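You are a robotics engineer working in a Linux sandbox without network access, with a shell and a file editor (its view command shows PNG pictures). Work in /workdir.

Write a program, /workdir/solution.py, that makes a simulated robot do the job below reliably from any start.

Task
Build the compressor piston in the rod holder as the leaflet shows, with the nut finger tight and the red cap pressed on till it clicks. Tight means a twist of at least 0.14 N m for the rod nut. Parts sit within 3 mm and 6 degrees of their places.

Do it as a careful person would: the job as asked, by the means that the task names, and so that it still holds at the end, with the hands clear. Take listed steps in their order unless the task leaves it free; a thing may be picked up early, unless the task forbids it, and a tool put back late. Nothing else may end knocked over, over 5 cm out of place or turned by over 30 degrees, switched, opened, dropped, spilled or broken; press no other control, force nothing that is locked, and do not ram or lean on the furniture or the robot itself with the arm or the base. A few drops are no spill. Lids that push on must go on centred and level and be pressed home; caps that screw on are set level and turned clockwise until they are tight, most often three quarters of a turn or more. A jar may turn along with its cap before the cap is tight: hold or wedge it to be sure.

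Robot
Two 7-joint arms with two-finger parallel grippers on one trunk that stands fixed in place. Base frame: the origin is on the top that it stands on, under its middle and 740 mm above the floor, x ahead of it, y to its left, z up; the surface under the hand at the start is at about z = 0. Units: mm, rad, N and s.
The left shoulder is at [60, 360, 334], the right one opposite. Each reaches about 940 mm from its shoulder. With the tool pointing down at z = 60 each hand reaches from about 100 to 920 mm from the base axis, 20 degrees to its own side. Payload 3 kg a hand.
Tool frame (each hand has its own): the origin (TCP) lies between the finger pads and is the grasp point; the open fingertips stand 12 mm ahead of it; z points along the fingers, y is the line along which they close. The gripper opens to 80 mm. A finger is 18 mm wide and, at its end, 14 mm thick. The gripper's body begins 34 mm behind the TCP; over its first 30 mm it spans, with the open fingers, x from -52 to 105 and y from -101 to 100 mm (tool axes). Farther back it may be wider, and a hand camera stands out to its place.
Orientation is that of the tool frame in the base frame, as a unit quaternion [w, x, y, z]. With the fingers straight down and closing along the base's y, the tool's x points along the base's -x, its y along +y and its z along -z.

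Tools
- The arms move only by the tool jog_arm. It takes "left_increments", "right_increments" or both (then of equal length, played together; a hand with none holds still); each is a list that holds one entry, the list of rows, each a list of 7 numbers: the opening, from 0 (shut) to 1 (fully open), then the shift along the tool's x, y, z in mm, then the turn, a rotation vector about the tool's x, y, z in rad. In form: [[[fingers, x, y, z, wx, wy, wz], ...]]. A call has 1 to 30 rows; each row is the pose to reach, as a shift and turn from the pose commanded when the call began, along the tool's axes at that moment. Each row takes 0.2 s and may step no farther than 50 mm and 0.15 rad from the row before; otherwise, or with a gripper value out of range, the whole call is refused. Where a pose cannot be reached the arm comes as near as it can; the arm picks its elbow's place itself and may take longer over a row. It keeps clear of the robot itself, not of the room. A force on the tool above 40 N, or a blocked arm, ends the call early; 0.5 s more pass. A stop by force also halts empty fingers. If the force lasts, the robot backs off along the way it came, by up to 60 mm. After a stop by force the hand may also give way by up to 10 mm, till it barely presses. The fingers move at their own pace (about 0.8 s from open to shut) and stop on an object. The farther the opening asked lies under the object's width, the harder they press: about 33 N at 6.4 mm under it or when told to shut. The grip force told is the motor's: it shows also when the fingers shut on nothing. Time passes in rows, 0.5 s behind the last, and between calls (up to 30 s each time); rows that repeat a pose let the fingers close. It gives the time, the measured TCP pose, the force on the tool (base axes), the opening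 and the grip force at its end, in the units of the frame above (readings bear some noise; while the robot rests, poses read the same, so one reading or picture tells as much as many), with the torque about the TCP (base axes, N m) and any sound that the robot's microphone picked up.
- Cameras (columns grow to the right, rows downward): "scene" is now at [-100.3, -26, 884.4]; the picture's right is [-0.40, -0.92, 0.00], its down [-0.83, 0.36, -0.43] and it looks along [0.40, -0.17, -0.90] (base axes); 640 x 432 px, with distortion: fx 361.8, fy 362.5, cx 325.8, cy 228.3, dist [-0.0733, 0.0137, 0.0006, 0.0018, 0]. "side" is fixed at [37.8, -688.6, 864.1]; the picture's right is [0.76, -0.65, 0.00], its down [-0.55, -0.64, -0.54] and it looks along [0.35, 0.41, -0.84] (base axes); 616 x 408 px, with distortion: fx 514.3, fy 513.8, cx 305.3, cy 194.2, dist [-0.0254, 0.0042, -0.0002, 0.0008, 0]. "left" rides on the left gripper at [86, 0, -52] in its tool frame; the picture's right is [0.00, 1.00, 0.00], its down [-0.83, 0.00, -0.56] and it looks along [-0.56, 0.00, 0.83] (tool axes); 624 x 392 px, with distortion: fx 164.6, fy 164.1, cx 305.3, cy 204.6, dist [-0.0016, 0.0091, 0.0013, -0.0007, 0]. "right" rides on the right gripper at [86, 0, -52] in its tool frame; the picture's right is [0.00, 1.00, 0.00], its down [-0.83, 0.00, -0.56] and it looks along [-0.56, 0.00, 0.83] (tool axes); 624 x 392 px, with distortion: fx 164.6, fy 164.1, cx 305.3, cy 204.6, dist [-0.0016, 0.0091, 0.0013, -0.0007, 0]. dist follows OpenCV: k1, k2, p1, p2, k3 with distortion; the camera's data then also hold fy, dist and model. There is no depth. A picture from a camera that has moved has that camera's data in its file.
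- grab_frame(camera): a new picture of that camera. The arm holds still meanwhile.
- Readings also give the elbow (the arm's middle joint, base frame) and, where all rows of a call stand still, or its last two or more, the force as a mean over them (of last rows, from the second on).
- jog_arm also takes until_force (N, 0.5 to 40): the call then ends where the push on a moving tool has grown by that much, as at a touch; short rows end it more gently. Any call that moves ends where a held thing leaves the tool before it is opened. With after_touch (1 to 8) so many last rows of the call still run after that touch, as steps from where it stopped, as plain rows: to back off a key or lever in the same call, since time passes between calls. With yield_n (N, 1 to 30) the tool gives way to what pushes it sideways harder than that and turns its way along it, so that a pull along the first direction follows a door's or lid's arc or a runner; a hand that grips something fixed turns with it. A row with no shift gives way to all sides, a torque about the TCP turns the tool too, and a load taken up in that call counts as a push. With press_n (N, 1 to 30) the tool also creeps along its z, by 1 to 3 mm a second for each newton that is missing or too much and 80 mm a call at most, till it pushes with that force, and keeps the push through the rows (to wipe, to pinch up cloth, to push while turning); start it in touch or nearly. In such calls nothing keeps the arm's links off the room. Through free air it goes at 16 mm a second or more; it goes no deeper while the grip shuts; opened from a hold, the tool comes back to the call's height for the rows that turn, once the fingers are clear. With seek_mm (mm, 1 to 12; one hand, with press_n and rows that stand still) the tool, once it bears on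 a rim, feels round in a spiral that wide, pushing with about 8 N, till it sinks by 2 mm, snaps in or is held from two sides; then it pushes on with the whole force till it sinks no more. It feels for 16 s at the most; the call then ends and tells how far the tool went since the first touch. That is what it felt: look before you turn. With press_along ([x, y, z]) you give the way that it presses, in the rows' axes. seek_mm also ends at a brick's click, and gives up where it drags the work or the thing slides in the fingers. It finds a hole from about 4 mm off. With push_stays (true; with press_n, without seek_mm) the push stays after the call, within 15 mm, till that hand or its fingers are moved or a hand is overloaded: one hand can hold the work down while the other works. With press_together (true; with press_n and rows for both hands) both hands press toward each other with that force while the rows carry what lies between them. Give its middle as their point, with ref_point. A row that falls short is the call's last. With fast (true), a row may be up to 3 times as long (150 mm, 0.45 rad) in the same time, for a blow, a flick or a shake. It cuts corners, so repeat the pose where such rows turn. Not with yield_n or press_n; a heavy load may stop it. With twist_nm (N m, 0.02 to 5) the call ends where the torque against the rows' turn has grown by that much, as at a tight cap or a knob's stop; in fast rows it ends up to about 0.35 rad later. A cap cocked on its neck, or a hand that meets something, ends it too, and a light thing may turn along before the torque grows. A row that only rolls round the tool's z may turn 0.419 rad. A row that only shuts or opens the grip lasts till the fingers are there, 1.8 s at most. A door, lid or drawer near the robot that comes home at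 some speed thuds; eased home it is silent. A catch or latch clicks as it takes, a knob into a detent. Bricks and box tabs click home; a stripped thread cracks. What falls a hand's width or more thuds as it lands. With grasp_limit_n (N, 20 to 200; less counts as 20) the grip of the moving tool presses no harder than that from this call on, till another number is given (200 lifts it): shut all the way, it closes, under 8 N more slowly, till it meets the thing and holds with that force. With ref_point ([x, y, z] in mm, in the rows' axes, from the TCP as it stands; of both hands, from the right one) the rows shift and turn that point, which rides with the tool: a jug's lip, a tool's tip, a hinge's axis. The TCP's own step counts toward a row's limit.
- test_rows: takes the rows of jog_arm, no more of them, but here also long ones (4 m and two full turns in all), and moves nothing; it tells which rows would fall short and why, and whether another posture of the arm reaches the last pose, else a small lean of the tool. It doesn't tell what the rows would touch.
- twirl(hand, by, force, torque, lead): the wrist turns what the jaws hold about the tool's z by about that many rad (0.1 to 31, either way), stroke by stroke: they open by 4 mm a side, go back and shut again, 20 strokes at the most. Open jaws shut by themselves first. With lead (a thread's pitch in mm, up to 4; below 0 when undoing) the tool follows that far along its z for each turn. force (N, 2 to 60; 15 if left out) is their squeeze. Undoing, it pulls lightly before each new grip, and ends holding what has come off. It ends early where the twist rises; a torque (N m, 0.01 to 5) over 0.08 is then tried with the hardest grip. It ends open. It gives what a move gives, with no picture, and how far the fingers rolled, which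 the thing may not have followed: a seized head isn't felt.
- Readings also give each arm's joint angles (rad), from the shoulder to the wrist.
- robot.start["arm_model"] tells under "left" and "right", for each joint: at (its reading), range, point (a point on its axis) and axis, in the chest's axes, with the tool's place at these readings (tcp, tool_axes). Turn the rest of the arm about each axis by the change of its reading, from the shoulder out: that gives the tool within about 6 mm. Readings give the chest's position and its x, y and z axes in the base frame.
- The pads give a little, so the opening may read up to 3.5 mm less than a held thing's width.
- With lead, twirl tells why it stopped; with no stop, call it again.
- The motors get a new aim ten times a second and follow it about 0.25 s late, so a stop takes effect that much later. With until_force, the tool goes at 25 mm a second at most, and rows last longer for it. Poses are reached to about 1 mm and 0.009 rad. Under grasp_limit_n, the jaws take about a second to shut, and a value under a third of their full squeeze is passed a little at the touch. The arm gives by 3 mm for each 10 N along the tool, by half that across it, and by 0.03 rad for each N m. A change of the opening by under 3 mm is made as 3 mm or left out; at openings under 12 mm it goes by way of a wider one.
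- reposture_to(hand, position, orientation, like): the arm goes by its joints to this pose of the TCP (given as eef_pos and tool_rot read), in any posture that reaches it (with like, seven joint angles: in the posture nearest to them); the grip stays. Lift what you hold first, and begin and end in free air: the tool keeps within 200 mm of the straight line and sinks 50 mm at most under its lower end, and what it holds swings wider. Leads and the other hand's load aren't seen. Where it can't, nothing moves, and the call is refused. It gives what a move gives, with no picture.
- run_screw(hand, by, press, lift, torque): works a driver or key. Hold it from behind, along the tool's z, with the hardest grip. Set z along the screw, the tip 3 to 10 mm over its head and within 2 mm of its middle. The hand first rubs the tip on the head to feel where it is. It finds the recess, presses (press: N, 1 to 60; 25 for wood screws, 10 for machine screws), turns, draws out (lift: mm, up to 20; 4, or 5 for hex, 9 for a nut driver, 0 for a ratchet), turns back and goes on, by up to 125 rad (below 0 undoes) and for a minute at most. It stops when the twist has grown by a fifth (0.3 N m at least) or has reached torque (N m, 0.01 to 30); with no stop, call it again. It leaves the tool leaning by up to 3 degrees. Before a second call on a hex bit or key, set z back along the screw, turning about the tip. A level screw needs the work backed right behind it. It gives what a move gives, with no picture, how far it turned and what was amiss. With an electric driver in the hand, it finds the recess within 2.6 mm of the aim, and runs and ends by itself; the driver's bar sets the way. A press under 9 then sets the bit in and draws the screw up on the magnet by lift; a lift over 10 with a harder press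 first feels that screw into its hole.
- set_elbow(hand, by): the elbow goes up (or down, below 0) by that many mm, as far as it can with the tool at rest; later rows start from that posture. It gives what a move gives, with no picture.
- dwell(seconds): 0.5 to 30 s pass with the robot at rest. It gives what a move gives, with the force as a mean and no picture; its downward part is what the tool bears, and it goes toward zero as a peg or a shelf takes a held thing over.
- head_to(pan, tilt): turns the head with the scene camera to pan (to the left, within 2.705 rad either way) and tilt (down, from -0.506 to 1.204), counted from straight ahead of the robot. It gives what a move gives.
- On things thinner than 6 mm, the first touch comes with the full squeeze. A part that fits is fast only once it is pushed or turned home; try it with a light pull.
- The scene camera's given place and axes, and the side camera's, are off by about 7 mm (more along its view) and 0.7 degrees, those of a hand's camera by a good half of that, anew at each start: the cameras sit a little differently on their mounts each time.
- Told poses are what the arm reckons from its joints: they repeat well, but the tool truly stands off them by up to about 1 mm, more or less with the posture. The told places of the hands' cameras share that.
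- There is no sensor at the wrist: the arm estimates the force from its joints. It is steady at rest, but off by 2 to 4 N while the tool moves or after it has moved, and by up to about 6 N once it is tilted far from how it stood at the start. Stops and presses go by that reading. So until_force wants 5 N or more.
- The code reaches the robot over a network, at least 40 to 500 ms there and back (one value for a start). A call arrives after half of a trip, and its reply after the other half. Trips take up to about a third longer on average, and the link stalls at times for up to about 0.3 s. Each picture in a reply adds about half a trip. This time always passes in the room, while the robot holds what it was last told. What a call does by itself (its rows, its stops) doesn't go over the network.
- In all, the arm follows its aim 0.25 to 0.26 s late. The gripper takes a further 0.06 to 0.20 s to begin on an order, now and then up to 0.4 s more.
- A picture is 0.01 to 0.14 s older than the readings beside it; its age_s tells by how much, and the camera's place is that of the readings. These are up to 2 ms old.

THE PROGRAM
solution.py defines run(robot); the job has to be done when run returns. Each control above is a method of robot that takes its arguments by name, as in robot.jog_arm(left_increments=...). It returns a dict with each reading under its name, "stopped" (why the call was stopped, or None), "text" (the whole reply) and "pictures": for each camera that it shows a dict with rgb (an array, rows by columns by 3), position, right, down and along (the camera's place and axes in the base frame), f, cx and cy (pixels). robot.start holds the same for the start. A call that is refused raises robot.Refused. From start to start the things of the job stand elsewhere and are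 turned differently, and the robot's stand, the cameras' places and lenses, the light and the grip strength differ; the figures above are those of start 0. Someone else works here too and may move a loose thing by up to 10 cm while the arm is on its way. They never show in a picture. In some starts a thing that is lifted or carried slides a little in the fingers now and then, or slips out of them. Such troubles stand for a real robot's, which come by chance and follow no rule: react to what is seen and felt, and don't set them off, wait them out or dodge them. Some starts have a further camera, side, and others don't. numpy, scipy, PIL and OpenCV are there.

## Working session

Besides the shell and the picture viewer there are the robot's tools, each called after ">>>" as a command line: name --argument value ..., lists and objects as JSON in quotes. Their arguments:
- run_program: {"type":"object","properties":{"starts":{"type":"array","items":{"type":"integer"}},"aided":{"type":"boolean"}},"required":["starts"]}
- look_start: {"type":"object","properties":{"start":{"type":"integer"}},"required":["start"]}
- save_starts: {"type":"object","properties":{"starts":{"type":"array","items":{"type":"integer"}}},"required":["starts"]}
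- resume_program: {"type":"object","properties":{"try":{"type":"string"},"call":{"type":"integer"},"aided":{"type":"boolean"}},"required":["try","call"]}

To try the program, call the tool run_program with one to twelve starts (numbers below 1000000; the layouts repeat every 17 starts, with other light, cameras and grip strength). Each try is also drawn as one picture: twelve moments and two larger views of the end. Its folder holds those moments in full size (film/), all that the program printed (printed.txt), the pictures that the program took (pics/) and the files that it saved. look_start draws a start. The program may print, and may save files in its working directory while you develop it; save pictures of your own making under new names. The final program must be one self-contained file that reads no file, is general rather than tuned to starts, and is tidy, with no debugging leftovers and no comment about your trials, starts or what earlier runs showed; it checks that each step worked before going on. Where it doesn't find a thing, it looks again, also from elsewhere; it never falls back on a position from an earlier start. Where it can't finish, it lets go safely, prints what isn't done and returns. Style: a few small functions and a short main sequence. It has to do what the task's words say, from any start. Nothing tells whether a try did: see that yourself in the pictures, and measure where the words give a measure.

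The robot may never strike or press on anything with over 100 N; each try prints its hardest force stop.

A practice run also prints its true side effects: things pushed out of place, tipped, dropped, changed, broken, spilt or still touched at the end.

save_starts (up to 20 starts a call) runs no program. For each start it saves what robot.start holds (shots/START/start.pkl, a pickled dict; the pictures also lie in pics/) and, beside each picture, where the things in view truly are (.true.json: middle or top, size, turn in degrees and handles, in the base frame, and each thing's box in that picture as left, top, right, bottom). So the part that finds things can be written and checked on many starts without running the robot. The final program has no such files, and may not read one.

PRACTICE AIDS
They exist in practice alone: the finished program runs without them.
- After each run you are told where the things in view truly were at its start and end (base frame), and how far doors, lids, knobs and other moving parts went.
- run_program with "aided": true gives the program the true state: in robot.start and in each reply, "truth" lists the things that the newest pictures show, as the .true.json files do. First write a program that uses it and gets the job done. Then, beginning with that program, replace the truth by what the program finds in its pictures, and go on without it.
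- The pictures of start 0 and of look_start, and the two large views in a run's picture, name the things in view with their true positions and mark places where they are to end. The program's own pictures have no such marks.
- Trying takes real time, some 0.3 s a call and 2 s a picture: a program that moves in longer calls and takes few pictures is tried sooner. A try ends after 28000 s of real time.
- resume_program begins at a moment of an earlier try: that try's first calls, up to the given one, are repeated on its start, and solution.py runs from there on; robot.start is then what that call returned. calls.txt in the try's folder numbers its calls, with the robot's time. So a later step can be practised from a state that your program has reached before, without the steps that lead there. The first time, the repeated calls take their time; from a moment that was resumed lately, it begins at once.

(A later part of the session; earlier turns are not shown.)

```bash
cd /workdir; cat dev/s2_vision.py
```

```text
# ---------------------------------------------------------------- the things

# A shape is a list of upright prisms, each solid or a hole. With 40 sides a prism is a cylinder.
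Prism = namedtuple('Prism', 'bottom top length width sides x solid', defaults=(4, 0, True))


def disc(bottom, top, diameter, x=0, solid=True):
    return Prism(bottom, top, diameter, diameter, 40, x, solid)


def plate(flange, height, step, holes=False):
    bores = [disc(0, height, size, x, False) for size, x in ((12.8, 0), (7.2, -17), (7.2, 17))]
    return [disc(0, flange, 54), disc(flange, height, step), *bores[:3 if holes else 1]]


SHAPES = {
    'holder': [Prism(0, 8.5, 109, 60), Prism(8.5, 44, 60, 52), Prism(42, 44, 20.5, 15.6, solid=False),
               Prism(10, 42, 16.5, 11.6, solid=False)],
    'rack': [Prism(0, 9.5, 164, 63.5, x=52.3), disc(9.5, 36, 32), disc(9.5, 36, 17, solid=False),
             disc(9.5, 17, 13.7, 50), disc(9.5, 17, 13.7, 80), disc(9.5, 18, 17, 112)],
    'rod': [Prism(0, 35, 16, 11), disc(35, 63, 16), disc(63, 70, 30), disc(70, 185, 12)],
    'bottom plate': plate(8, 20, 46),
    'ring carrier': plate(5, 13.5, 42),
    'band carrier': plate(5, 17, 46, True),
    'top plate': plate(10, 10, 54, True)[:1] + plate(10, 10, 54, True)[2:],
    'rider band': [disc(0, 12, 56), disc(0, 12, 47, solid=False)],
    'scraper ring': [disc(0, 8, 56), disc(0, 8, 43.5, solid=False)],
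    'sealing ring': [disc(0, 8, 56), disc(0, 8, 43.5, solid=False)],
    'dowel pin': [disc(0.8, 20.4, 5.8)],
    'washer': [disc(0, 4, 23.5), disc(0, 4, 13, solid=False)],
    'nut': [Prism(0, 12, 19, 19, 6), disc(0, 12, 12, solid=False)],
    'cap': [disc(0, 14, 19)],
}


def assembly(members):
    """One shape from parts given as kind, x and z; what comes later in the list fills the holes of what came before."""
    return [p._replace(x=p.x + x, bottom=p.bottom + z, top=p.top + z) for kind, x, z in members for p in SHAPES[kind]]


def is_inside(shape, points):
    filled = np.zeros(points.shape[:-1], bool)
    for p in shape:
        flat = (points[..., :2] - [p.x, 0]) / [p.length / 2, p.width / 2]
        reach = (flat @ heading(np.arange(p.sides) * 2 * np.pi / p.sides)).max(-1)
        within = (reach < (0.99 if p.solid else 1.01)) & (points[..., 2] > p.bottom) & (points[..., 2] < p.top)
        filled = filled | within if p.solid else filled & ~within
    return filled


def visible_edges(shape, eye):
    """Short pieces of the edges and outlines that can be seen from a point, in the shape's own frame."""
    pieces = []
    for p in shape:
        angles = (np.arange(p.sides + 1) - 0.5) * 2 * np.pi / p.sides
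        rim = [p.x, 0] + heading(angles).T / np.cos(np.pi / p.sides) * [p.length / 2, p.width / 2]
        levels = (p.bottom, p.top) if p.solid or p.bottom == 0 else (p.top,)
        lines = [(np.r_[a, z], np.r_[b, z]) for z in levels for a, b in zip(rim, rim[1:])]
        if p.sides == 40 and p.length < 28:
            lines = lines[::2 if p.length > 9 else 4]
        if p.solid:
            bearings = np.angle((rim - eye[:2]) @ [1, 1j] / (([p.x, 0] - eye[:2]) @ [1, 1j]))
            lines += [(np.r_[c, p.bottom], np.r_[c, p.top]) for c in rim[[bearings.argmin(), bearings.argmax()]]]
        for a, b in lines:
            ends = np.linspace(a, b, int(np.linalg.norm(b - a) / 5) + 2)
            pieces += zip(ends, ends[1:])
    pieces = np.array(pieces)
    middles = pieces.mean(1, keepdims=True)
    rays = (eye - middles) / np.linalg.norm(eye - middles, axis=-1, keepdims=True)
    return pieces[~is_inside(shape, middles + rays * np.geomspace(0.6, 150, 24)[:, None]).any(1)]


def placed(points, where):
    """Points of a shape whose foot is at (x, y, z), turned by a yaw and then pitched about the y axis."""
    return points @ (turn(1, where[4]) @ turn(2, where[3])).T + where[:3]


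# ---------------------------------------------------------------- seeing

def sample(image, pixels):
    """An image's values at pixels given as column + i row; zero outside it."""
    flat = pixels.reshape(len(pixels), -1)
    values = cv2.remap(image, flat.real.astype(np.float32), flat.imag.astype(np.float32), cv2.INTER_LINEAR)
    return values.reshape(pixels.shape + image.shape[2:])


class Picture:
    def __init__(self, data, mount):
        """`mount` is the camera's shift and turn from where it is told to be; it may be refined later."""
        self.data, self.mount = data, mount
        self.origin = np.array(data['position'], float)
        self.axes = np.array([data['right'], data['down'], data['along']], float)
        rgb = cv2.GaussianBlur(data['rgb'].astype(np.float32), (0, 0), 0.6)
        slopes = cv2.Scharr(rgb, -1, 1, 0, scale=1 / 32) + 1j * cv2.Scharr(rgb, -1, 0, 1, scale=1 / 32)
        edges = (slopes ** 2).sum(-1)
        edges /= cv2.dilate(np.abs(edges), np.ones((3, 3))) + 15
        self.edges = np.dstack([edges.real, edges.imag])
        colours = np.log(rgb + 8) @ np.float32([[1 / 3, 1, -0.5], [1 / 3, 0, 1], [1 / 3, -1, -0.5]])
        table = colours[..., 1] < np.percentile(colours[..., 1], 40)
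        self.colours = colours - np.median(colours[table], 0)  # light, warm and green, compared with the table

    def seen_from(self, pose):
        """The same picture in a level frame that stands at the tool and shares its yaw."""
        other = copy(self)
        other.origin, other.axes = (self.origin - pose[:3]) @ turn(2, pose[3]), self.axes @ turn(2, pose[3])
        return other

    def project(self, points, mount=None):
        mount = self.mount if mount is None else mount
        seen = ((points - self.origin) @ self.axes.T - mount[:3]) @ Rotation.from_rotvec(mount[3:]).as_matrix()
        spot = (seen[..., 0] + 1j * seen[..., 1]) / np.maximum(seen[..., 2], 1)
        k1, k2, p1, p2, k3 = self.data.get('dist', np.zeros(5))
        r2, skew = np.abs(spot) ** 2, p2 + 1j * p1
        spot = spot * (1 + r2 * (k1 + r2 * (k2 + r2 * k3))) + 2 * r2 * skew + spot ** 2 * np.conj(skew)
        column = self.data['cx'] + self.data['f'] * spot.real
        return column + 1j * (self.data['cy'] + self.data.get('fy', self.data['f']) * spot.imag)

    def edges_of(self, shape, where):
        return visible_edges(shape, (self.origin - where[:3]) @ turn(1, where[4]) @ turn(2, where[3]))

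    def match(self, pieces, span):
        """Slide these edges by up to `span` pixels to where the picture shows them, then each one on its own.

        Gives the pixels found, the directions across them, their strengths, and the strengths before the own slides.
        """
        ends = self.project(pieces)
        spots, across = ends.mean(1)[:, None], 1j * np.exp(1j * np.angle(np.diff(ends)))

        def strength(pixels):
            return (sample(self.edges, pixels) @ [1, 1j] * np.conj(across) ** 2).real

        steps = np.arange(-span, span + 1)
        shifts = (steps + 1j * steps[:, None]).ravel()
        spots = spots + shifts[strength(spots + shifts).sum(0).argmax()]
        profile = strength(spots + across * np.arange(-2, 3))
        peak = (profile[:, 1:4] * [0.8, 1, 0.8]).argmax(1)
        before, top, after = (profile[np.arange(len(peak)), peak + k] for k in range(3))
        offset = peak - 1 + np.clip((after - before) / np.maximum(4 * top - 2 * before - 2 * after, 0.01), -1, 1)
        return spots[:, 0] + across[:, 0] * offset, across[:, 0], np.clip(top, 0, 1), profile[:, 2]


Fit = namedtuple('Fit', 'where share score')


def judge(pictures, shape, where):
    """How well the pictures show a shape there: the share of its edges seen, and those seen less those missed."""
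    seen = np.concatenate([p.match(placed(p.edges_of(shape, where), where), 0)[3] for p in pictures]).clip(0, 1)
    return Fit(where, seen.mean(), (seen - 0.3).sum())


def fit(pictures, shape, guess, spread, span, mount_spread=np.zeros(6)):
    """Move a shape from a guess till its edges lie on those in the pictures; may also refine the camera's mount."""
    mount = pictures[0].mount
    start, spread = np.r_[guess, mount], np.r_[spread, mount_spread]
    scale, steps = np.diag(spread)[spread > 0], np.zeros((spread > 0).sum())
    where = start[:5]
    for slide in (span, min(span, 2), 0, 0):
        edges = [p.edges_of(shape, where) for p in pictures]
        found = [p.match(placed(e, where), slide) for p, e in zip(pictures, edges)]

        def misfit(steps):
            state = start + steps @ scale
            errors = [((p.project(placed(e.mean(1), state), state[5:]) - spots) / across).real * strength / 0.4
                      for p, e, (spots, across, strength, _) in zip(pictures, edges, found)]
            return np.concatenate(errors + [steps])

        steps = least_squares(misfit, steps, loss='soft_l1', xtol=1e-3).x
        where, mount[:] = np.split(start + steps @ scale, [5])
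    return judge(pictures, shape, where)


SYMMETRY = {'band carrier': np.pi, 'top plate': np.pi, 'nut': np.pi / 3}  # parts whose yaw matters


def locate(pictures, kind, guess, span, spread=(10, 10, 0, 0.2, 0)):
    """Fit a part near a guess, whatever its yaw."""
    shape, spread = SHAPES[kind], np.array(spread) * [1, 1, 1, kind in SYMMETRY, 1]
    best = fit(pictures, shape, guess, spread, span)
    if kind in SYMMETRY:
        turned = [judge(pictures, shape, best.where + [0, 0, 0, a, 0]) for a in np.arange(0, SYMMETRY[kind], 0.13)]
        best = fit(pictures, shape, max(turned, key=lambda f: f.score).where, spread, 1)
    return best


def ramp(values, low, high):
    return np.clip((values - low) / (high - low), 0, 1)


class Plan:
    """The table from above, blended from several pictures, in cells of 2 mm."""

    def __init__(self, pictures, middle, half_width=620):
        self.grid = np.stack(np.meshgrid(np.arange(0, 680, 2), middle + np.arange(-half_width, half_width, 2), 6,
                                         indexing='ij'), -1)[:, :, 0]
        total, weights = 0, 1e-9
        for picture in pictures:
            pixels = picture.project(self.grid)
            weight = sample(np.ones_like(picture.colours), pixels)
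            weight /= 1 + (np.linalg.norm(self.grid[..., :2] - picture.origin[:2], axis=-1, keepdims=True) / 100) ** 4
            total, weights = total + weight * sample(picture.colours, pixels), weights + weight
        light, warm, green = np.moveaxis(total / weights, -1, 0).astype(np.float32)
        usual = cv2.medianBlur(np.uint8(np.clip(128 + 100 * light, 0, 255)), 71) / np.float32(100) - 1.28
        light = light - np.clip(usual, -0.35, 0.25)
        self.bare = 1 - ramp(np.linalg.norm([light / 0.35, warm / 0.25, green / 0.15], axis=0), 0.45, 1)
        grey = (1 - self.bare) * ramp(warm, 0.6, 0.45) * ramp(np.abs(green), 0.1, 0.06)
        yellow = ramp(warm, 0.3, 0.55) * ramp(green, 0.02, 0.08)
        self.masks = {
            'holder': ramp(green, 0.06, 0.14) * ramp(warm, 0.45, 0.3),
            'cream': ramp(light, 0, 0.2) * ramp(warm, 0.12, 0.22) * ramp(warm, 0.75, 0.6),
            'plate': grey, 'nut': yellow, 'scraper ring': yellow,
            'cap': ramp(green, -0.12, -0.22),
            'rider band': ramp(warm, 0.2, 0.35) * ramp(green, 0.03, -0.02) * ramp(light, 0.2, 0),
            'sealing ring': ramp(light, -0.15, -0.4) * ramp(warm, 0.3, 0.2)}

    def score(self, mask, inside, outside):
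        """For each cell, how well the mask fills one footprint round it and bare table another."""
        filled, bare = (cv2.filter2D(image, -1, np.float32(kernel / kernel.sum()), borderType=cv2.BORDER_CONSTANT)
                        for image, kernel in ((self.masks[mask], inside), (self.bare, outside)))
        return filled * bare

    def rounds(self, mask, hole, radius):
        """The places of all round things of this colour and size, best first."""
        r = np.hypot(*np.mgrid[-50:51:2, -50:51:2])
        score = self.score(mask, (r >= hole) & (r <= radius), (r < hole - 8) * 3 | (np.abs(r - radius - 10) < 5))
        peaks = (score == cv2.dilate(score, np.ones((17, 17)))) & (score > 0.7)
        return [(self.grid[i, j, :2], score[i, j]) for i, j in np.argwhere(peaks)[np.argsort(-score[peaks])]]

    def oblong(self, mask, length, width, yaws, open_behind=False):
        """The best place and yaw for a rectangle of this colour, and its score."""
        reach, best = int(length / 4 + 20), (0, None)
        cells = np.moveaxis(np.mgrid[-reach:reach + 1, -reach:reach + 1], 0, -1) * 2.0
        for yaw in yaws:
            along, across = np.moveaxis(cells @ turn(2, yaw)[:2, :2], -1, 0)
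            beyond = np.maximum(np.abs(along) - length / 2, np.abs(across) - width / 2)
            score = self.score(mask, beyond < 0, (beyond > 2) & (beyond < 16) & (across < (0 if open_behind else width)))
            if score.max() > best[0]:
                best = score.max(), np.r_[self.grid.reshape(-1, 3)[score.argmax(), :2], 0, yaw, 0]
        return best



def plate_face(pictures, place):
    """Whether a plate has dowel holes, how light it is, and its place and yaw."""
    angles = np.arange(36) * np.pi / 18
    circle = np.c_[heading(angles).T, np.zeros(36)]
    middles = np.r_[place, 14] + np.c_[np.mgrid[-13:14, -13:14].reshape(2, -1).T, np.zeros(27 * 27)]
    holes, lights = [], []
    for picture in pictures:
        pixels = picture.project(np.r_[place, 14] + 45 * circle)
        if sample(np.ones_like(picture.colours), pixels).min() == 1:
            bore = middles[sample(picture.colours, picture.project(middles[:, None] + 4 * circle))[..., 0].mean(1).argmin()]
            light = sample(picture.colours, picture.project(bore + 17 * circle))[:, 0]
            holes.append(np.median(light) - np.maximum(light[:18], light[18:]))
            lights.append(np.median(light))
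    holes = np.max(holes + [np.zeros(18)], 0)
    return holes.max() > 0.16, np.mean(lights or [1]), np.r_[place, 0, angles[holes.argmax()], 0]
```

```bash
cd /workdir; cat dev/s3_motion.py
```

```text
# ---------------------------------------------------------------- the arm

SHOULDERS = {'left': np.array([60.0, 360, 334]), 'right': np.array([60.0, -360, 334])}
SIGNS = {'left': np.array([-1, 1, -1, 1, -1, 1, -1]), 'right': np.ones(7)}
LINKS = np.array([(0, 0, 0), (0, 0, 0), (0, 0, 316), (82.5, 0, 0), (-82.5, 0, 384), (0, 0, 0), (-88, 0, 207)])
LOWEST = np.array([-2.862, -1.727, -2.862, 0.105, -2.862, -0.575, -3.647])
HIGHEST = np.array([2.862, 1.727, 2.862, 3.036, 2.862, 3.124, 2.076])
HOME = np.array([0.2, -0.35, 0, 2.2, 0, 1.3, -0.2])
BALLS = np.array(  # the arm as spheres: link, x, y, z, radius
    [(0, 0, 0, -290, 80), (0, 0, 0, -200, 65), (0, 0, -20, -130, 60), (0, 0, -60, -60, 58), (0, 0, -65, 0, 62),
     (1, 0, 65, 0, 62), (1, 0, 55, 70, 58), (1, 0, 0, 140, 60), (2, 0, 0, -100, 60), (2, 40, 35, -45, 58),
     (2, 82.5, 55, 0, 58), (3, 0, -55, 0, 58), (3, -45, -35, 50, 58), (3, -82.5, 0, 110, 60), (4, 0, 0, -220, 60),
     (4, 0, 45, -160, 45), (4, 0, 80, -110, 36), (4, 0, 85, -60, 36), (4, 0, 75, 0, 54), (5, 0, 0, 0, 54),
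     (5, -45, 0, 0, 50), (5, -88, 0, -35, 48), (5, -88, 0, 25, 47), (6, 0, 0, -140, 46), (6, -42, -42, -140, 30),
     (6, 0, 0, -105, 34), (6, -40, 0, -66, 21), (6, 92, 0, -64, 21)]
    + [(6, 0, y, z, 26) for y in range(-81, 82, 27) for z in (-56, -95)])
MAST = np.c_[np.linspace((10, 0, 0), (-100, 0, 885), 12), np.full(12, 60)]
CARRY = 255  # height of the tool from which a held part clears the rod


def frames(side, joints):
    """Origin and axes of each link; the last is the tool."""
    joints = joints * SIGNS[side]
    origin, axes, found = SHOULDERS[side], np.eye(3), []
    for k, link in enumerate(LINKS):
        origin = origin + axes @ link
        axes = axes @ turn(1 if k % 2 else 2, joints[..., k])
        found.append((origin, axes))
    return found


def spheres(side, joints, balls):
    links = frames(side, joints)
    return np.stack([links[int(b[0])][0] + links[int(b[0])][1] @ b[1:4] for b in balls], -2)


def follow(side, joints, paths):
    """The joint angles with which the arm follows each path, and by how much it falls short."""
    joints, trail, short = np.tile(joints, (len(paths), 1)), [], 0
    for poses in np.swapaxes(paths, 0, 1):
        for _ in range(2):
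            links = frames(side, joints)
            tool, axes = links[-1]
            twist = Rotation.from_matrix(attitude(poses[:, 3], poses[:, 4]) @ axes.transpose(0, 2, 1)).as_rotvec()
            error = np.c_[(poses[:, :3] - tool) / 300, twist]
            pivots = [a[:, :, 1 if k % 2 else 2] * SIGNS[side][k] for k, (_, a) in enumerate(links)]
            jacobian = np.stack([np.c_[np.cross(a, tool - o) / 300, a] for a, (o, _) in zip(pivots, links)], -1)
            weights = np.linalg.solve(jacobian @ jacobian.transpose(0, 2, 1) + 1e-4 * np.eye(6), error[..., None])
            joints = joints + np.clip((weights * jacobian).sum(1), -0.5, 0.5)
        trail.append(joints)
        short = np.maximum(short, np.linalg.norm(error, axis=1))
    return np.stack(trail, 1), short


class Arm:
    def __init__(self, robot, side):
        self.robot, self.side, self.opening, self.pose = robot, side, 80.0, np.zeros(5)
        self.other, self.way_out = 'left' if side == 'right' else 'right', None
        self.read(robot.start)

    def read(self, reply, trust=1.0):
        """Take in a reply, and draw the pose believed to be commanded toward the measured one."""
        self.reply = reply
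        self.position = np.array(reply[self.side + '_eef_pos'])
        self.axes = Rotation.from_quat(np.roll(reply[self.side + '_tool_rot'], -1)).as_matrix()
        self.joints = np.array(reply[self.side + '_joint angles'])
        self.width = reply[self.side + '_gripper_width']
        if trust < 1:
            place, axes = self.pose[:3], attitude(*self.pose[3:])
            twist = Rotation.from_matrix(self.axes @ axes.T).as_rotvec()
            self.aim = place + trust * (self.position - place), Rotation.from_rotvec(trust * twist).as_matrix() @ axes
        else:
            yaw = self.pose[3] + wrap(np.arctan2(-self.axes[0, 1], self.axes[1, 1]) - self.pose[3])
            lean = np.arctan2(-self.axes[:2, 2] @ heading(yaw), -self.axes[2, 2])
            self.pose, self.aim = np.r_[self.position, yaw, lean], (self.position, self.axes)

    def path(self, corners, step, swing):
        """Poses from corner to corner, on arcs round the shoulder; works on many routes at once."""
        corners, shoulder = np.array(corners, float), SHOULDERS[self.side][:2]
        x, y = np.moveaxis(corners[..., :2] - shoulder, -1, 0)
        corners[..., 0], corners[..., 1] = np.hypot(x, y), np.unwrap(np.arctan2(y, x))
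        legs = []
        for a, b in zip(np.moveaxis(corners, -2, 0), np.moveaxis(corners, -2, 0)[1:]):
            change = np.moveaxis(b - a, -1, 0)
            length = np.linalg.norm([change[0], change[1] * np.maximum(a, b)[..., 0], change[2]], axis=0)
            count = int(max(length.max() / step, np.hypot(*change[3:]).max() / swing)) + 1
            legs.append(np.linspace(a, b, count + 1, axis=-2)[..., 1:, :])
        poses = np.concatenate(legs, -2)
        poses[..., :2] = shoulder + poses[..., :1] * np.moveaxis(heading(poses[..., 1]), 0, -1)
        return poses

    def rows(self, poses):
        place, axes = self.aim
        turns = Rotation.from_matrix(axes.T @ attitude(poses[:, 3], poses[:, 4])).as_rotvec()
        rows = np.c_[np.full(len(poses), self.opening / 80), (poses[:, :3] - place) @ axes, turns]
        return {self.side + '_increments': [rows.tolist()]}

    def move(self, *corners, step=40, **options):
        """Go through these poses; tell why the arm stopped before the last, or None."""
        poses = self.path([self.pose, *corners], step, 0.125)
        poses = np.r_[poses, poses[-1:]]
        for part in np.array_split(poses, len(poses) // 24 + 1):
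            reply = self.robot.jog_arm(**self.rows(part), **options)
            self.pose = part[-1]
            short = np.linalg.norm(reply[self.side + '_eef_pos'] - self.pose[:3]) > 8
            if reply['stopped'] or short:
                self.read(reply)
                return reply['stopped'] or 'it fell short'
            self.read(reply, 0.3)
        return None

    def go(self, *corners, **options):
        stop = self.move(*corners, **options)
        if stop:
            raise Trouble('the arm stopped: ' + stop)

    def grip(self, opening):
        self.opening = opening
        self.move(self.pose)

    def rise(self, z=CARRY, step=40):
        if self.pose[2] < z - 1:
            self.go(at_height(self.pose, z), step=step)

    def feel(self, width):
        """Press down and feel round for the way in."""
        down = (self.aim[1].T @ [0, 0, -1]).tolist()
        self.read(self.robot.jog_arm(**self.rows(np.tile(self.pose, (3, 1))), press_n=6, seek_mm=width, press_along=down))

    def strain(self, routes, blocks):
        """How near each route comes to the joints' limits, the robot and the room; infinite if it is barred."""
        joints, short = follow(self.side, self.joints, self.path(routes, 70, 0.25))
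        slack = np.minimum(joints - LOWEST, HIGHEST - joints).min(-1)
        cost = np.full(len(routes), np.inf)
        able = (short < 0.08) & (slack.min(1) > 0.02)
        if not able.any():
            return cost
        joints, slack = joints[able], slack[able]
        fingers = [(6, x, side * (self.opening / 2 + 7), z, 8) for side in (-1, 1) for x in (-4, 4) for z in (6, -15)]
        balls = np.r_[BALLS, fingers]
        centres, radii = spheres(self.side, joints, balls), balls[:, 4]
        room = np.min([(distance_to(block, centres[:, :, 8:]) - radii[8:]).min((1, 2)) for block in blocks], 0)
        others = np.c_[spheres(self.other, np.array(self.reply[self.other + '_joint angles']), BALLS), BALLS[:, 4] + 20]
        fixed = np.r_[MAST, others[:12]]
        gaps = [(np.linalg.norm(centres[:, :, 8:] - b[:3], axis=-1) - radii[8:] - b[3]).min((1, 2)) for b in fixed]
        gaps += [(np.linalg.norm(centres[:, :, 18:] - centres[:, :, k:k + 1], axis=-1) - radii[18:] - radii[k]).min((1, 2))
                 for k in range(8)]
        robot = np.min(gaps + [centres[:, :, 8:23, 2].min((1, 2)) - 100], 0)
        lack = np.maximum(0, [2 - room / 12, 1 - robot / 50, 1 - slack.min(1) / 0.4, 1 - slack[:, -1] / 0.7])
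        travel = np.abs(np.diff(joints, axis=1)).sum((1, 2)) + 2 * np.abs(joints[:, -1, 2])
        cost[able] = np.where((room > 1) & (robot > 10), (lack ** 2).sum(0) + 0.03 * travel, np.inf)
        return cost

    def reaches(self, route):
        poses = self.path(route, 70, 0.25)
        poses = poses[np.unique(np.linspace(0, len(poses) - 1, 30).round().astype(int))]
        return 'every row is in reach' in self.robot.test_rows(**self.rows(poses))['text']

    def go_home(self):
        """Unwind the arm, high over the table."""
        self.rise(400)
        place, axes = frames(self.side, HOME)[-1]
        orientation = np.roll(Rotation.from_matrix(axes).as_quat(), 1)
        self.read(self.robot.reposture_to(hand=self.side, position=place.tolist(), orientation=orientation.tolist(),
                                          like=HOME.tolist()))

    def choose(self, routes, blocks, penalties=0.0, limit=np.inf):
        """The best of these routes from where the tool is; None if all are barred."""
        routes = np.array([[self.pose, *route] for route in routes])
        cost = self.strain(routes, blocks) + penalties
        return next((routes[k, 1:] for k in np.argsort(cost)[:6] if cost[k] < limit and self.reaches(routes[k])), None)

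    def crossings(self, route):
        """The ways over the table to a route's start: turning left or right; low, high, or coming in from outside."""
        swing = wrap(route[0, 3] - self.pose[3])
        outward = route[0, :2] - SHOULDERS[self.side][:2]
        for way in (swing, swing - np.copysign(2 * np.pi, swing)):
            goals = route + [0, 0, 0, self.pose[3] + way - route[0, 3], 0]
            for z, out in ((CARRY, 0), (CARRY + 100, 0), (CARRY, 140)):
                ends = np.array([self.pose, goals[0] + np.r_[outward * out / np.linalg.norm(outward), 0, 0, 0]])
                yield [*at_height(ends, np.maximum(ends[:, 2], z)), *goals]

    def leave(self):
        """Go up to the carrying height, the way that the tool came down."""
        way_out, self.way_out = self.way_out, None
        if way_out is not None and self.pose[2] < 200:
            self.go(np.r_[way_out[:3], self.pose[3:]])
        self.rise()

    def approach(self, choices, blocks, penalties=0.0):
        """Cross over to the first pose of the best of these routes, and return that route."""
        self.leave()
        penalties = np.repeat(penalties + np.zeros(len(choices)), 6)
        for limit in (3, np.inf):
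            route = self.choose([way for c in np.array(choices) for way in self.crossings(c)], blocks, penalties, limit)
            if route is not None:
                self.way_out = route[1]
                self.go(*route[:3])
                return route[2:]
            if limit < np.inf:
                self.go_home()
        raise Trouble('the hand finds no way there')

    def park(self):
        """Swing out of the way of the other arm."""
        shoulder = SHOULDERS[self.side][:2]
        outward = np.sign(shoulder[1])
        self.rise(430)
        self.move(pose_at(shoulder + 420 * heading(-0.3 * outward), 430, 0),
                  pose_at(shoulder + 440 * heading(outward), 430, 0.8 * outward))
```

```bash
cd /workdir; cat dev/s4_job.py; cat dev/shim.py
```

```text
# ---------------------------------------------------------------- the bench

# Parts in the leaflet's order: kind, and the foot's place along the holder and its height once it is seated.
Member = namedtuple('Member', 'kind x z')
STEPS = [Member(*step) for step in (
    ('rod', 0, 10), ('bottom plate', 0, 80), ('rider band', 0, 88), ('ring carrier', 0, 100), ('scraper ring', 0, 105),
    ('ring carrier', 0, 113.5), ('sealing ring', 0, 118.5), ('ring carrier', 0, 127), ('sealing ring', 0, 132),
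    ('band carrier', 0, 140), ('rider band', 0, 145), ('dowel pin', -17, 145), ('dowel pin', 17, 145),
    ('top plate', 0, 157), ('washer', 0, 167), ('nut', 0, 171), ('cap', 0, 186))]
IN_RACK = [Member('rod', 0, 10), Member('dowel pin', 50, 10), Member('dowel pin', 80, 10), Member('washer', 112, 18)]
ROUNDS = {'rider band': (23, 28), 'scraper ring': (22, 28), 'sealing ring': (22, 28), 'nut': (5, 10), 'cap': (0, 9)}
EYE = (86, 0, -52)  # the camera in the tool frame
YAWS = np.radians(np.arange(-180, 180, 15))
WALL = Block(1000, 0, 450, 0, 0, 300, 2000)
Part = namedtuple('Part', 'kind where')


def blocks_of(shape, where):
    return [Block(*placed(np.array([p.x, 0, p.top]), where), *(
        (0, where[3], p.length / 2, p.width / 2) if p.sides == 4 else (p.length / 2,))) for p in shape if p.solid]


def seat_of(member, where):
    """Where a member is, in an assembly that stands at `where`."""
    return np.r_[placed(np.array([member.x, 0, member.z]), where), where[3:]]


class Bench:
    """What is known of the table: the fixtures, the loose parts and the parts already built in."""

    def __init__(self, arm, middle):
        self.arm, self.middle, self.mount, self.surveys = arm, middle, np.zeros(6), 0
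        self.fixed = [WALL, Block(580, 0, 270, 0, 0, 140, 2000)]
        self.loose, self.racked, self.built = [], list(IN_RACK), []
        self.holder = self.stack = self.rack = None

    def blocks(self, stack=True):
        things = [(SHAPES[kind], where) for kind, where in self.loose]
        if self.rack is not None:
            things += [(self.rack_shape(), self.rack), (assembly(self.built[:2] + self.built[2:][-2:]) * stack, self.stack)]
        return self.fixed + [block for thing in things for block in blocks_of(*thing)]

    def rack_shape(self):
        return SHAPES['rack'] + assembly(self.racked)

    def stack_shape(self):
        """The rod with the parts that show on top, or else the empty holder."""
        return assembly(self.built[:0:-1][:4] + self.built[:1]) or SHAPES['holder']

    def look(self):
        side = self.arm.side
        return Picture(self.arm.robot.grab_frame(camera=side)['pictures'][side], self.mount)

    def view(self, place, offset, z, yaw, lean):
        """A picture from a height and an offset beside a place, with about this yaw."""
        poses = [[pose_at(place[:2] + turn(2, a)[:2, :2] @ offset, z, a, lean, EYE)] for a in YAWS]
        self.arm.approach(poses, self.blocks(), 2 * wrap(YAWS - yaw) ** 2)
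        return self.look()

    def overview(self):
        """Pictures of the whole table, from other places each time."""
        x, y = ((340, 0), (300, 70), (380, -70))[self.surveys % 3]
        self.surveys += 1
        return [self.view((x, self.middle + y + side * 210), (0, 0), 430, 0, 0.35) for side in (1, 0, -1)]

    def find_fixtures(self):
        """Find holder, leaflet and rack, and learn from the holder how the camera sits on its mount."""
        for _ in range(3):
            pictures = self.overview()
            plan = Plan(pictures, self.middle)
            scores, (holder, rack, leaflet) = zip(
                plan.oblong('holder', 110, 60, np.arange(-np.pi, 0, 0.08)),
                plan.oblong('cream', 164, 63, np.arange(-np.pi, 0, 0.08)),
                plan.oblong('cream', 420, 30, np.arange(-2.1, -1, 0.03), open_behind=True))
            note('fixtures', np.array(scores), holder, rack, leaflet)
            if min(scores) > 0.4:
                break
        else:
            raise Trouble('holder, rack and leaflet were not all found')
        behind = heading(leaflet[3] + np.pi / 2)
        self.fixed = [WALL] + blocks_of(SHAPES['holder'], holder) + [
            Block(*(leaflet[:2] + behind * (d + 85)), (d + 25) * 1.8, 0, leaflet[3], 215, 105) for d in range(0, 150, 25)]
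        ends = [np.r_[rack[:2] - 52 * heading(yaw), 0, yaw, 0] for yaw in (rack[3], rack[3] + np.pi)]
        self.loose = [Part('rod', seat_of(IN_RACK[0], end)) for end in ends]
        views = ((-30, 0), 170, 0, 0.72), ((30, 60), 260, -1.5, 0.72), ((-30, -40), 170, 1.5, 0.72), ((-130, 0), 160, 0, 0)
        close = [self.view(holder, *view) for view in views]
        found = fit(pictures + close, SHAPES['holder'], holder, [10, 10, 0, 0.05, 0], 14, np.repeat([4, 0.01], 3))
        note('holder', found.where, found.share); note('mount', self.mount * [1, 1, 1, 1e3, 1e3, 1e3])
        self.holder = self.stack = found.where
        fits = [fit(pictures, self.rack_shape(), end, [10, 10, 0, 0.05, 0], 5) for end in ends]
        note('rack', *[x for f in fits for x in f])
        self.rack = max(fits, key=lambda f: f.score).where
        self.list_parts(pictures)

    def list_parts(self, pictures):
        plan, built = Plan(pictures, self.middle), [member.kind for member in self.built]
        self.loose = [Part(kind, np.r_[place, 0, 0, 0]) for kind, size in ROUNDS.items()
                      for place, _ in plan.rounds(kind, *size)]
        faces = sorted((plate_face(pictures, place) for place, _ in plan.rounds('plate', 9, 25)), key=lambda f: f[1])
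        plain, holed = [w for holes, _, w in faces if not holes], [w for holes, _, w in faces[::-1] if holes]
        for places, first, rest in ((plain, 'bottom plate', 'ring carrier'), (holed, 'band carrier', 'top plate')):
            self.loose += [Part(rest if k or first in built else first, where) for k, where in enumerate(places)]
        for p in self.loose: note('  loose', *p)

    def claim(self, kind):
        """Strike a part of this kind off the list and tell where it was seen; those by the arm's base come last."""
        for looks in range(4):
            if looks:
                self.list_parts(self.overview())
            found = [k for k, part in enumerate(self.loose) if part.kind == kind]
            if found:
                awkward = [1000 * (np.linalg.norm(self.loose[k].where[:2] - SHOULDERS[self.arm.side][:2]) < 200)
                           + np.linalg.norm(self.loose[k].where[:2] - self.holder[:2]) for k in found]
                return self.loose.pop(found[np.argmin(awkward)]).where
        raise Trouble('it is nowhere to be seen')


# ---------------------------------------------------------------- the job

# How a part is taken: the tool's leans, the point of the tool that comes onto the part's axis, that point's height
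# over the part's foot, the fingers' opening before and their opening with the part between them.
Hold = namedtuple('Hold', 'leans point height opening width')
STEEP, GENTLE, CORNER = (0.72, 0.82, 0.9), (0.45, 0.65, 0.85), (-8, 0, 11)
HOLDS = {
    'rod': Hold((0,), (0, 0, 0), 156, 44, 11.5),
    'bottom plate': Hold(STEEP[:1], CORNER, 13, 66, 45.1),
    'ring carrier': Hold(STEEP, CORNER, 8, 66, 40.8),
    'band carrier': Hold(STEEP, CORNER, 10, 66, 45.1),
    'top plate': Hold(STEEP[:2], CORNER, 3.5, 70, 53),
    'rider band': Hold(STEEP[:2], CORNER, 4, 72, 55),
    'scraper ring': Hold(STEEP[:2], CORNER, 3, 72, 55),
    'sealing ring': Hold(STEEP[:2], CORNER, 3, 72, 55),
    'dowel pin': Hold((0,), (-3.5, 0, 0), 25.5, 20, 4.9),
    'washer': Hold(GENTLE, (-7, 0, 11), 2.6, 40, 22.5),
    'nut': Hold(GENTLE, (-6, 0, 11), 4.5, 36, 18.4),
    'cap': Hold(GENTLE, (-6, 0, 11), 5, 36, 18.1),
}
KEYED = ('rod', 'band carrier', 'top plate')  # these go in two ways round only
THREAD_START = 182  # height of the nut's foot before it is turned
# A part in the hand: its foot in the tool frame, its yaw less the tool's, and the lean at which it is level.
Held = namedtuple('Held', 'foot yaw lean')


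class Errand:
    """One part's way from the table to its seat."""

    def __init__(self, bench, step):
        self.bench, self.arm, self.step, self.kind, self.hold = bench, bench.arm, step, step.kind, HOLDS[step.kind]
        self.slot = next((member for member in bench.racked if member.kind == step.kind), None)
        self.held = self.source = self.bias = None

    def spot(self, where, span, tolerance):
        """Measure the part, or the rack that it stands in, from where the camera is."""
        bench = self.bench
        if self.slot:
            found = fit([bench.look()], bench.rack_shape() + assembly([self.slot]), bench.rack, [3, 3, 0, 0.03, 0], 4)
            bench.rack = found.where
            found = found._replace(where=seat_of(self.slot, bench.rack))
        else:
            found = locate([bench.look()], self.kind, where, span)
        note('  spot', self.kind, found.where, found.share, np.linalg.norm(found.where[:2] - where[:2]))
        if found.share < 0.3 or np.linalg.norm(found.where[:2] - where[:2]) > tolerance:
            raise Trouble('it is not where it was')
        return found.where

    def pick(self):
        """Take the part up, looking at it again on the way down."""
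        arm, hold = self.arm, self.hold

        def way_down(yaw, lean):
            grasp = pose_at(where, where[2] + hold.height, yaw, lean, hold.point)
            return [grasp + [0, 0, 42, 0, 0], grasp]

        where = seat_of(self.slot, self.bench.rack) if self.slot else self.bench.claim(self.kind)
        self.bench.racked = [member for member in self.bench.racked if member != self.slot]
        arm.opening = hold.opening
        leans = hold.leans if self.step.z >= 100 else hold.leans[:1]
        choices = [way_down(yaw, lean) for lean in leans for yaw in YAWS]
        yaw, lean = arm.approach(choices, self.bench.blocks(), np.repeat(np.arange(len(leans)) / 2, len(YAWS)))[0, 3:]
        where = self.spot(where, 10, 14)
        if self.kind == 'nut':
            yaw += wrap(where[3] + np.pi / 2 - yaw, np.pi / 3)
        over, grasp = way_down(yaw, lean)
        arm.go(over)
        arm.go(grasp, step=10, until_force=10)
        where = self.source = self.spot(where, 3, 5)
        over, grasp = way_down(yaw, lean)
        arm.go(grasp)
        arm.grip(0)
        note('  width', arm.width)
        self.slot = None
        self.check_grip()
        self.held = Held(hold.point + attitude(0, lean).T @ [0, 0, -hold.height], where[3] - yaw, lean)
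        self.bias = self.offset_in_hand(self.bench.look())
        arm.go(over, step=10)

    def check_grip(self):
        if abs(self.arm.width - self.hold.width) > 2:
            raise Trouble('it is not between the fingers')

    def in_hand(self):
        """Where the part should be, in a level frame at the tool."""
        lean = self.arm.pose[4]
        return np.r_[attitude(0, lean) @ self.held.foot, self.held.yaw, lean - self.held.lean]

    def offset_in_hand(self, picture):
        """How far from there the picture shows it."""
        spread = [2 if self.held.lean > 0.2 else 0.3, 0.5, 3, 0.1 * (self.kind in SYMMETRY), 0.02]
        picture = picture.seen_from(np.r_[self.arm.position, self.arm.pose[3:]])
        found = fit([picture], SHAPES[self.kind], self.in_hand(), spread, 4)
        note('  held', found.where - self.in_hand(), found.share)
        return found.where - self.in_hand()

    def aim(self):
        """From one picture: how the part now sits in the fingers, and where its foot belongs."""
        bench, picture, lean = self.bench, self.bench.look(), self.arm.pose[4]
        self.check_grip()
        now = self.in_hand() + self.offset_in_hand(picture) - self.bias * [1, 0, 1, 0, 1]
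        note('  slid', now - self.in_hand())
        self.held = Held(attitude(0, lean).T @ now[:3], now[3], lean - now[4])
        dowelled = self.kind in ('dowel pin', 'top plate')
        found = fit([picture], bench.stack_shape(), bench.stack, [2, 2, 0, 0.05 * dowelled, 0], 3)
        note('  goal', found.where, found.share)
        bench.stack = found.where

    def way_to_seat(self, yaw):
        goal = seat_of(self.step, self.bench.stack)
        seated = pose_at(goal, THREAD_START if self.kind == 'nut' else goal[2], yaw, self.held.lean, self.held.foot)
        clear = 62 if self.kind == 'rod' else 205
        return [pose_at(goal, clear, yaw, self.held.lean, self.held.foot), seated]

    def lower(self, seated):
        """Lower the part till it bears, feeling round where it catches; tell how high it stays."""
        arm = self.arm
        for feels_left in (2, 1, 0):
            stop = arm.move(at_height(arm.pose, seated[2] - 5), step=6, until_force=8)
            note('  lower', arm.position - seated[:3], stop)
            self.check_grip()
            high = arm.position[2] - seated[2]
            if high < 2.8 or not feels_left or (self.kind == 'top plate' and high < 12):
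                return high
            arm.feel(3)
            note('  felt', arm.position - seated[:3])

    def place(self):
        """Bring the part over its seat, aim by a picture of both, and put it down."""
        arm, bench = self.arm, self.bench
        if self.kind == 'dowel pin':
            yaws = bench.stack[3] + np.pi * (self.step.x > 0) + np.array([0, -0.25, 0.25])
        else:
            yaws = bench.stack[3] - self.held.yaw + np.array([0, np.pi]) if self.kind in KEYED else YAWS
        routes = [[back_off(way[0], 70 if self.held.lean > 0.2 else 35), *way] for way in map(self.way_to_seat, yaws)]
        beside = arm.approach(routes, bench.blocks(stack=False), 0.3 * (len(yaws) == 3) * (np.arange(len(yaws)) > 0))[0]
        for twist in (0, 0.05, -0.05, 0.1, -0.1):
            self.aim()
            yaw = beside[3]
            if self.kind in KEYED:
                yaw += wrap(bench.stack[3] - self.held.yaw - yaw, np.pi) + twist
            over, seated = self.way_to_seat(yaw)
            arm.go(over)
            if self.lower(seated) < 2.8:
                return over
            arm.go(at_height(arm.pose, over[2]), step=10)
            arm.go(beside)
        raise Trouble('it does not go down onto its seat')

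    def finish(self, over):
        arm, bench = self.arm, self.bench
        if self.kind == 'cap':
            arm.move(arm.pose - [0, 0, 10, 0, 0], step=2, until_force=18)
            note('  pressed', arm.position, arm.reply.get('heard'))
        if self.kind == 'top plate':
            error = wrap(bench.holder[3] - self.held.yaw - arm.pose[3], np.pi)
            note('  align', error)
            arm.go(pose_at(arm.pose[:3] + attitude(*arm.pose[3:]) @ self.held.foot, self.step.z, arm.pose[3] + error,
                           self.held.lean, self.held.foot))
        yaw = arm.pose[3] + self.held.yaw
        arm.grip(self.hold.opening)
        self.held = None
        arm.go(at_height(arm.pose, over[2]), step=15)
        if self.kind == 'nut':
            tighten(bench, yaw)
        bench.built.append(self.step)


def tighten(bench, yaw):
    arm, nut = bench.arm, np.r_[bench.stack[:2], THREAD_START, yaw, 0]
    yaws = yaw + np.pi / 2 + np.arange(6) * np.pi / 3
    over, grasp = arm.approach([[pose_at(nut, 225, a), pose_at(nut, 197, a)] for a in yaws], bench.blocks(stack=False))
    found = fit([bench.look()], SHAPES['nut'], nut, [1, 1, 4, 0.1, 0], 3)
    note('  nut', found.where - nut, found.share)
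    arm.go(grasp, step=6, until_force=10)
    for _ in range(4):
        arm.read(arm.robot.twirl(hand=arm.side, by=20, lead=1.75, torque=0.25))
        note('  twirl', arm.position, arm.reply['stopped'])
        if arm.reply['stopped']:
            break
    arm.opening = 36
    arm.rise(225)
    found = locate([bench.look()], 'nut', nut - [0, 0, 11, 0, 0], 3, [1, 1, 4, 0.2, 0])
    note('  nut', found.where - nut, found.share)


def run(robot):
    score, holder = Plan([Picture(robot.start['pictures']['scene'], np.zeros(6))], 0).oblong(
        'holder', 110, 60, np.radians([-120, -90, -60, 0]))
    arm = Arm(robot, 'right' if holder[1] < 0 else 'left')
    Arm(robot, arm.other).park()
    arm.rise(400)
    bench = Bench(arm, holder[1])
    bench.find_fixtures()
    for step in STEPS:
        note('STEP', *step)
        errand = Errand(bench, step)
        for attempt in range(3):
            try:
                errand.pick()
                errand.finish(errand.place())
                break
            except Trouble as trouble:
                print(step.kind, step.z, str(trouble)[-70:])
                note('TROUBLE', trouble)
                bench.look()
                if arm.opening == 0 and arm.width > 3 and arm.pose[2] > 60:
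                    return
                arm.grip(errand.hold.opening)
                bench.list_parts(bench.overview())
        else:
            return
    arm.leave()
    print('done')


# ---- development only: logs every call and keeps every picture
import pickle as _pickle, traceback as _tb, time as _time
class _Log:
    def __init__(s, robot):
        s.robot = robot; s.start = robot.start; s.Refused = robot.Refused; s.n = 0; s.f = open('log.txt', 'w'); s.last = robot.start
        _pickle.dump({k: v for k, v in robot.start.items()}, open('start.pkl', 'wb'))
    def __getattr__(s, name):
        def call(**kw):
            s.n += 1
            side = kw.get('hand') or (kw.get('camera') if kw.get('camera') in ('left', 'right') else 'left' if 'left_increments' in kw else 'right')
            extra = {k: (np.round(v, 2).tolist() if isinstance(v, (list, float)) else v) for k, v in kw.items() if 'incr' not in k and k not in ('position', 'orientation', 'hand')}
            who = '/'.join(f.name for f in _tb.extract_stack()[:-1] if 'solution' in f.filename and f.name not in ('run', 'move', '<listcomp>', '<lambda>', '_run'))
            try: r = getattr(s.robot, name)(**kw)
            except s.Refused as e:
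                s.n -= 1
                print('REFUSED', name, side, extra, e, file=s.f, flush=True); raise
            if name == 'grab_frame':
                l = s.last
                _pickle.dump(dict(pic=r['pictures'][kw['camera']], p=np.array(l[side + '_eef_pos']), R=Rotation.from_quat(np.roll(l[side + '_tool_rot'], -1)).as_matrix(), w=l[side + '_gripper_width'], truth=r.get('truth'), who=who), open('p%03d.pkl' % s.n, 'wb'))
                print(s.n, 'PIC', who, file=s.f, flush=True)
            elif 'time' in r and side + '_eef_pos' in r:
                s.last = r
                known = ('time', 'left_', 'right_', 'chest', 'head', 'left joints', 'right joints', 'stops so', 'stopped in')
                rest = [l for l in r['text'].split('\n') if not l.startswith(known)]
                print(s.n, name, side[0], who, 't', r['time'], 'p', r[side + '_eef_pos'], 'w', r[side + '_gripper_width'], 'F', r[side + '_ft_force'],
                      'q', np.round(r[side + '_joint angles'], 2).tolist(), extra or '', ' | '.join(rest), file=s.f, flush=True)
            elif 'every row is in reach' not in r['text']: print(s.n, name, extra, r['text'][:300], file=s.f, flush=True)
            return r
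        return call
_run = run
def note(*a):
    print(*[np.round(x, 2).tolist() if isinstance(x, (np.ndarray, float, np.floating)) else x for x in a], file=_LOG.f, flush=True)
def run(robot):
    global _LOG
    _LOG = _Log(robot); t = _time.process_time()
    _run(_LOG)
    print('robot time', _LOG.last['time'], 'calls', _LOG.n, 'cpu', round(_time.process_time() - t))
```

```bash
cd /workdir; ls runs | tail -30; ls v | tail -40; ls runs/025_start55 | head -20; cat dev/lg dev/tr.py dev/lib.py dev/truths.py
```

```text
019_start21
019_start22
019_start23
019_start24
019_start25
019_start26
019_start27
019_start28
020_start29
020_start30
020_start31
020_start32
020_start33
021_start34
021_start35
021_start41
021_start42
021_start50
022_start51
022_start52
023_start52
024_start51
024_start53
024_start54
025_start55
025_start56
025_start57
025_start58
025_start59
025_start60
a.png
b.png
c.png
layouts.png
scenes0.png
scenes1.png
scenes2.png
calls.txt
film
film.png
log.txt
p007.pkl
p010.pkl
p013.pkl
p016.pkl
p020.pkl
p025.pkl
p029.pkl
p033.pkl
p036.pkl
p039.pkl
p044.pkl
p052.pkl
p055.pkl
p058.pkl
p063.pkl
p072.pkl
#!/bin/bash
# lg RUN [from-pattern]: the notes of a run
sed -n "/${2:-.}/,\$p" /workdir/runs/$1*/log.txt | grep -vE "^[0-9]+ |loose" | sed 's/stopped in row [0-9]* ([a-z]* hand): //; s/the force on the tool changed by as much as was asked.*/F/; s/; the commanded pose.*//' | cut -c1-150
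"""tr.py RUN NAME [first last]: truth of a thing in each picture, beside the tool pose"""
from lib import *
import sys
d=glob.glob('/workdir/runs/'+sys.argv[1]+'*')[0]; lo,hi=(int(sys.argv[3]),int(sys.argv[4])) if len(sys.argv)>3 else (0,9999)
for f in sorted(glob.glob(d+'/p[0-9]*.pkl')):
    n=int(f.split('/p')[-1][:-4])
    if lo<=n<=hi:
        i=pickle.load(open(f,'rb')); R=i['R']; yaw=np.degrees(np.arctan2(-R[0,1],R[1,1]))
        print(n,i['who'][-22:],i['p'],round(yaw,1),'w',i['w'],[(t['centre'],t['yaw'],t['tilt']) for t in i['truth'] if sys.argv[2] in t['name']])
import pickle, glob, time
for _f in ('s1_geom','s2_vision','s3_motion'): exec(compile(open(f'/workdir/dev/{_f}.py').read(),_f,'exec'))
from cam import save
from lp import hcat, vcat
np.set_printoptions(precision=2,suppress=True,linewidth=200)
def P(path, mount=None):
    d=pickle.load(open(path,'rb')); p=Picture(d['pic'], np.zeros(6) if mount is None else mount); p.info=d; return p
def overlay(p, items, k=4, pad=12, box=None):
    """items: (shape, where)"""
    px=[p.project(placed(p.edges_of(sh,w),w)) for sh,w in items]; a=np.concatenate(px).ravel()
    x0,x1,y0,y1=box or (max(0,int(a.real.min())-pad),min(624,int(a.real.max())+pad),max(0,int(a.imag.min())-pad),min(392,int(a.imag.max())+pad))
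    im=cv2.resize(p.data['rgb'][y0:y1,x0:x1],None,fx=k,fy=k,interpolation=cv2.INTER_CUBIC)
    for (sh,w),e in zip(items,px):
        st=p.match(placed(p.edges_of(sh,w),w),0)[3]
        for z,s in zip(e.mean(1),st):
            if abs(z)<2000: cv2.circle(im,(int(((z.real-x0+.5)*k-.5)*8),int(((z.imag-y0+.5)*k-.5)*8)),9,(0,255,0) if s>0.4 else (255,0,0),-1,cv2.LINE_AA,3)
    return im[::-1,::-1].copy()
import re
def runlog(d):
    L=open(d+'/log.txt').read(); m=np.array(eval(re.search(r'^mount (\[.*\])',L,re.M).group(1)))/[1,1,1,1e3,1e3,1e3] if '\nmount' in L else np.array(eval(re.search(r'^holder .* (\[.*\])',L,re.M).group(1)))
    return L,m
def tool_pose(p):
    R=p.info['R']; yaw=np.arctan2(-R[0,1],R[1,1]); return np.r_[p.info['p'],yaw,np.arctan2(-R[:2,2]@heading(yaw),-R[2,2])]
import json,glob,numpy as np
def things(s):
    out=[]
    for f in sorted(glob.glob(f'/workdir/shots/{s}/pics/*.true.json')):
        for t in json.load(open(f))['things']:
            if not any(t['name']==o['name'] and np.allclose(t['centre'],o['centre'],atol=2) for o in out): out.append(t)
    return out
```

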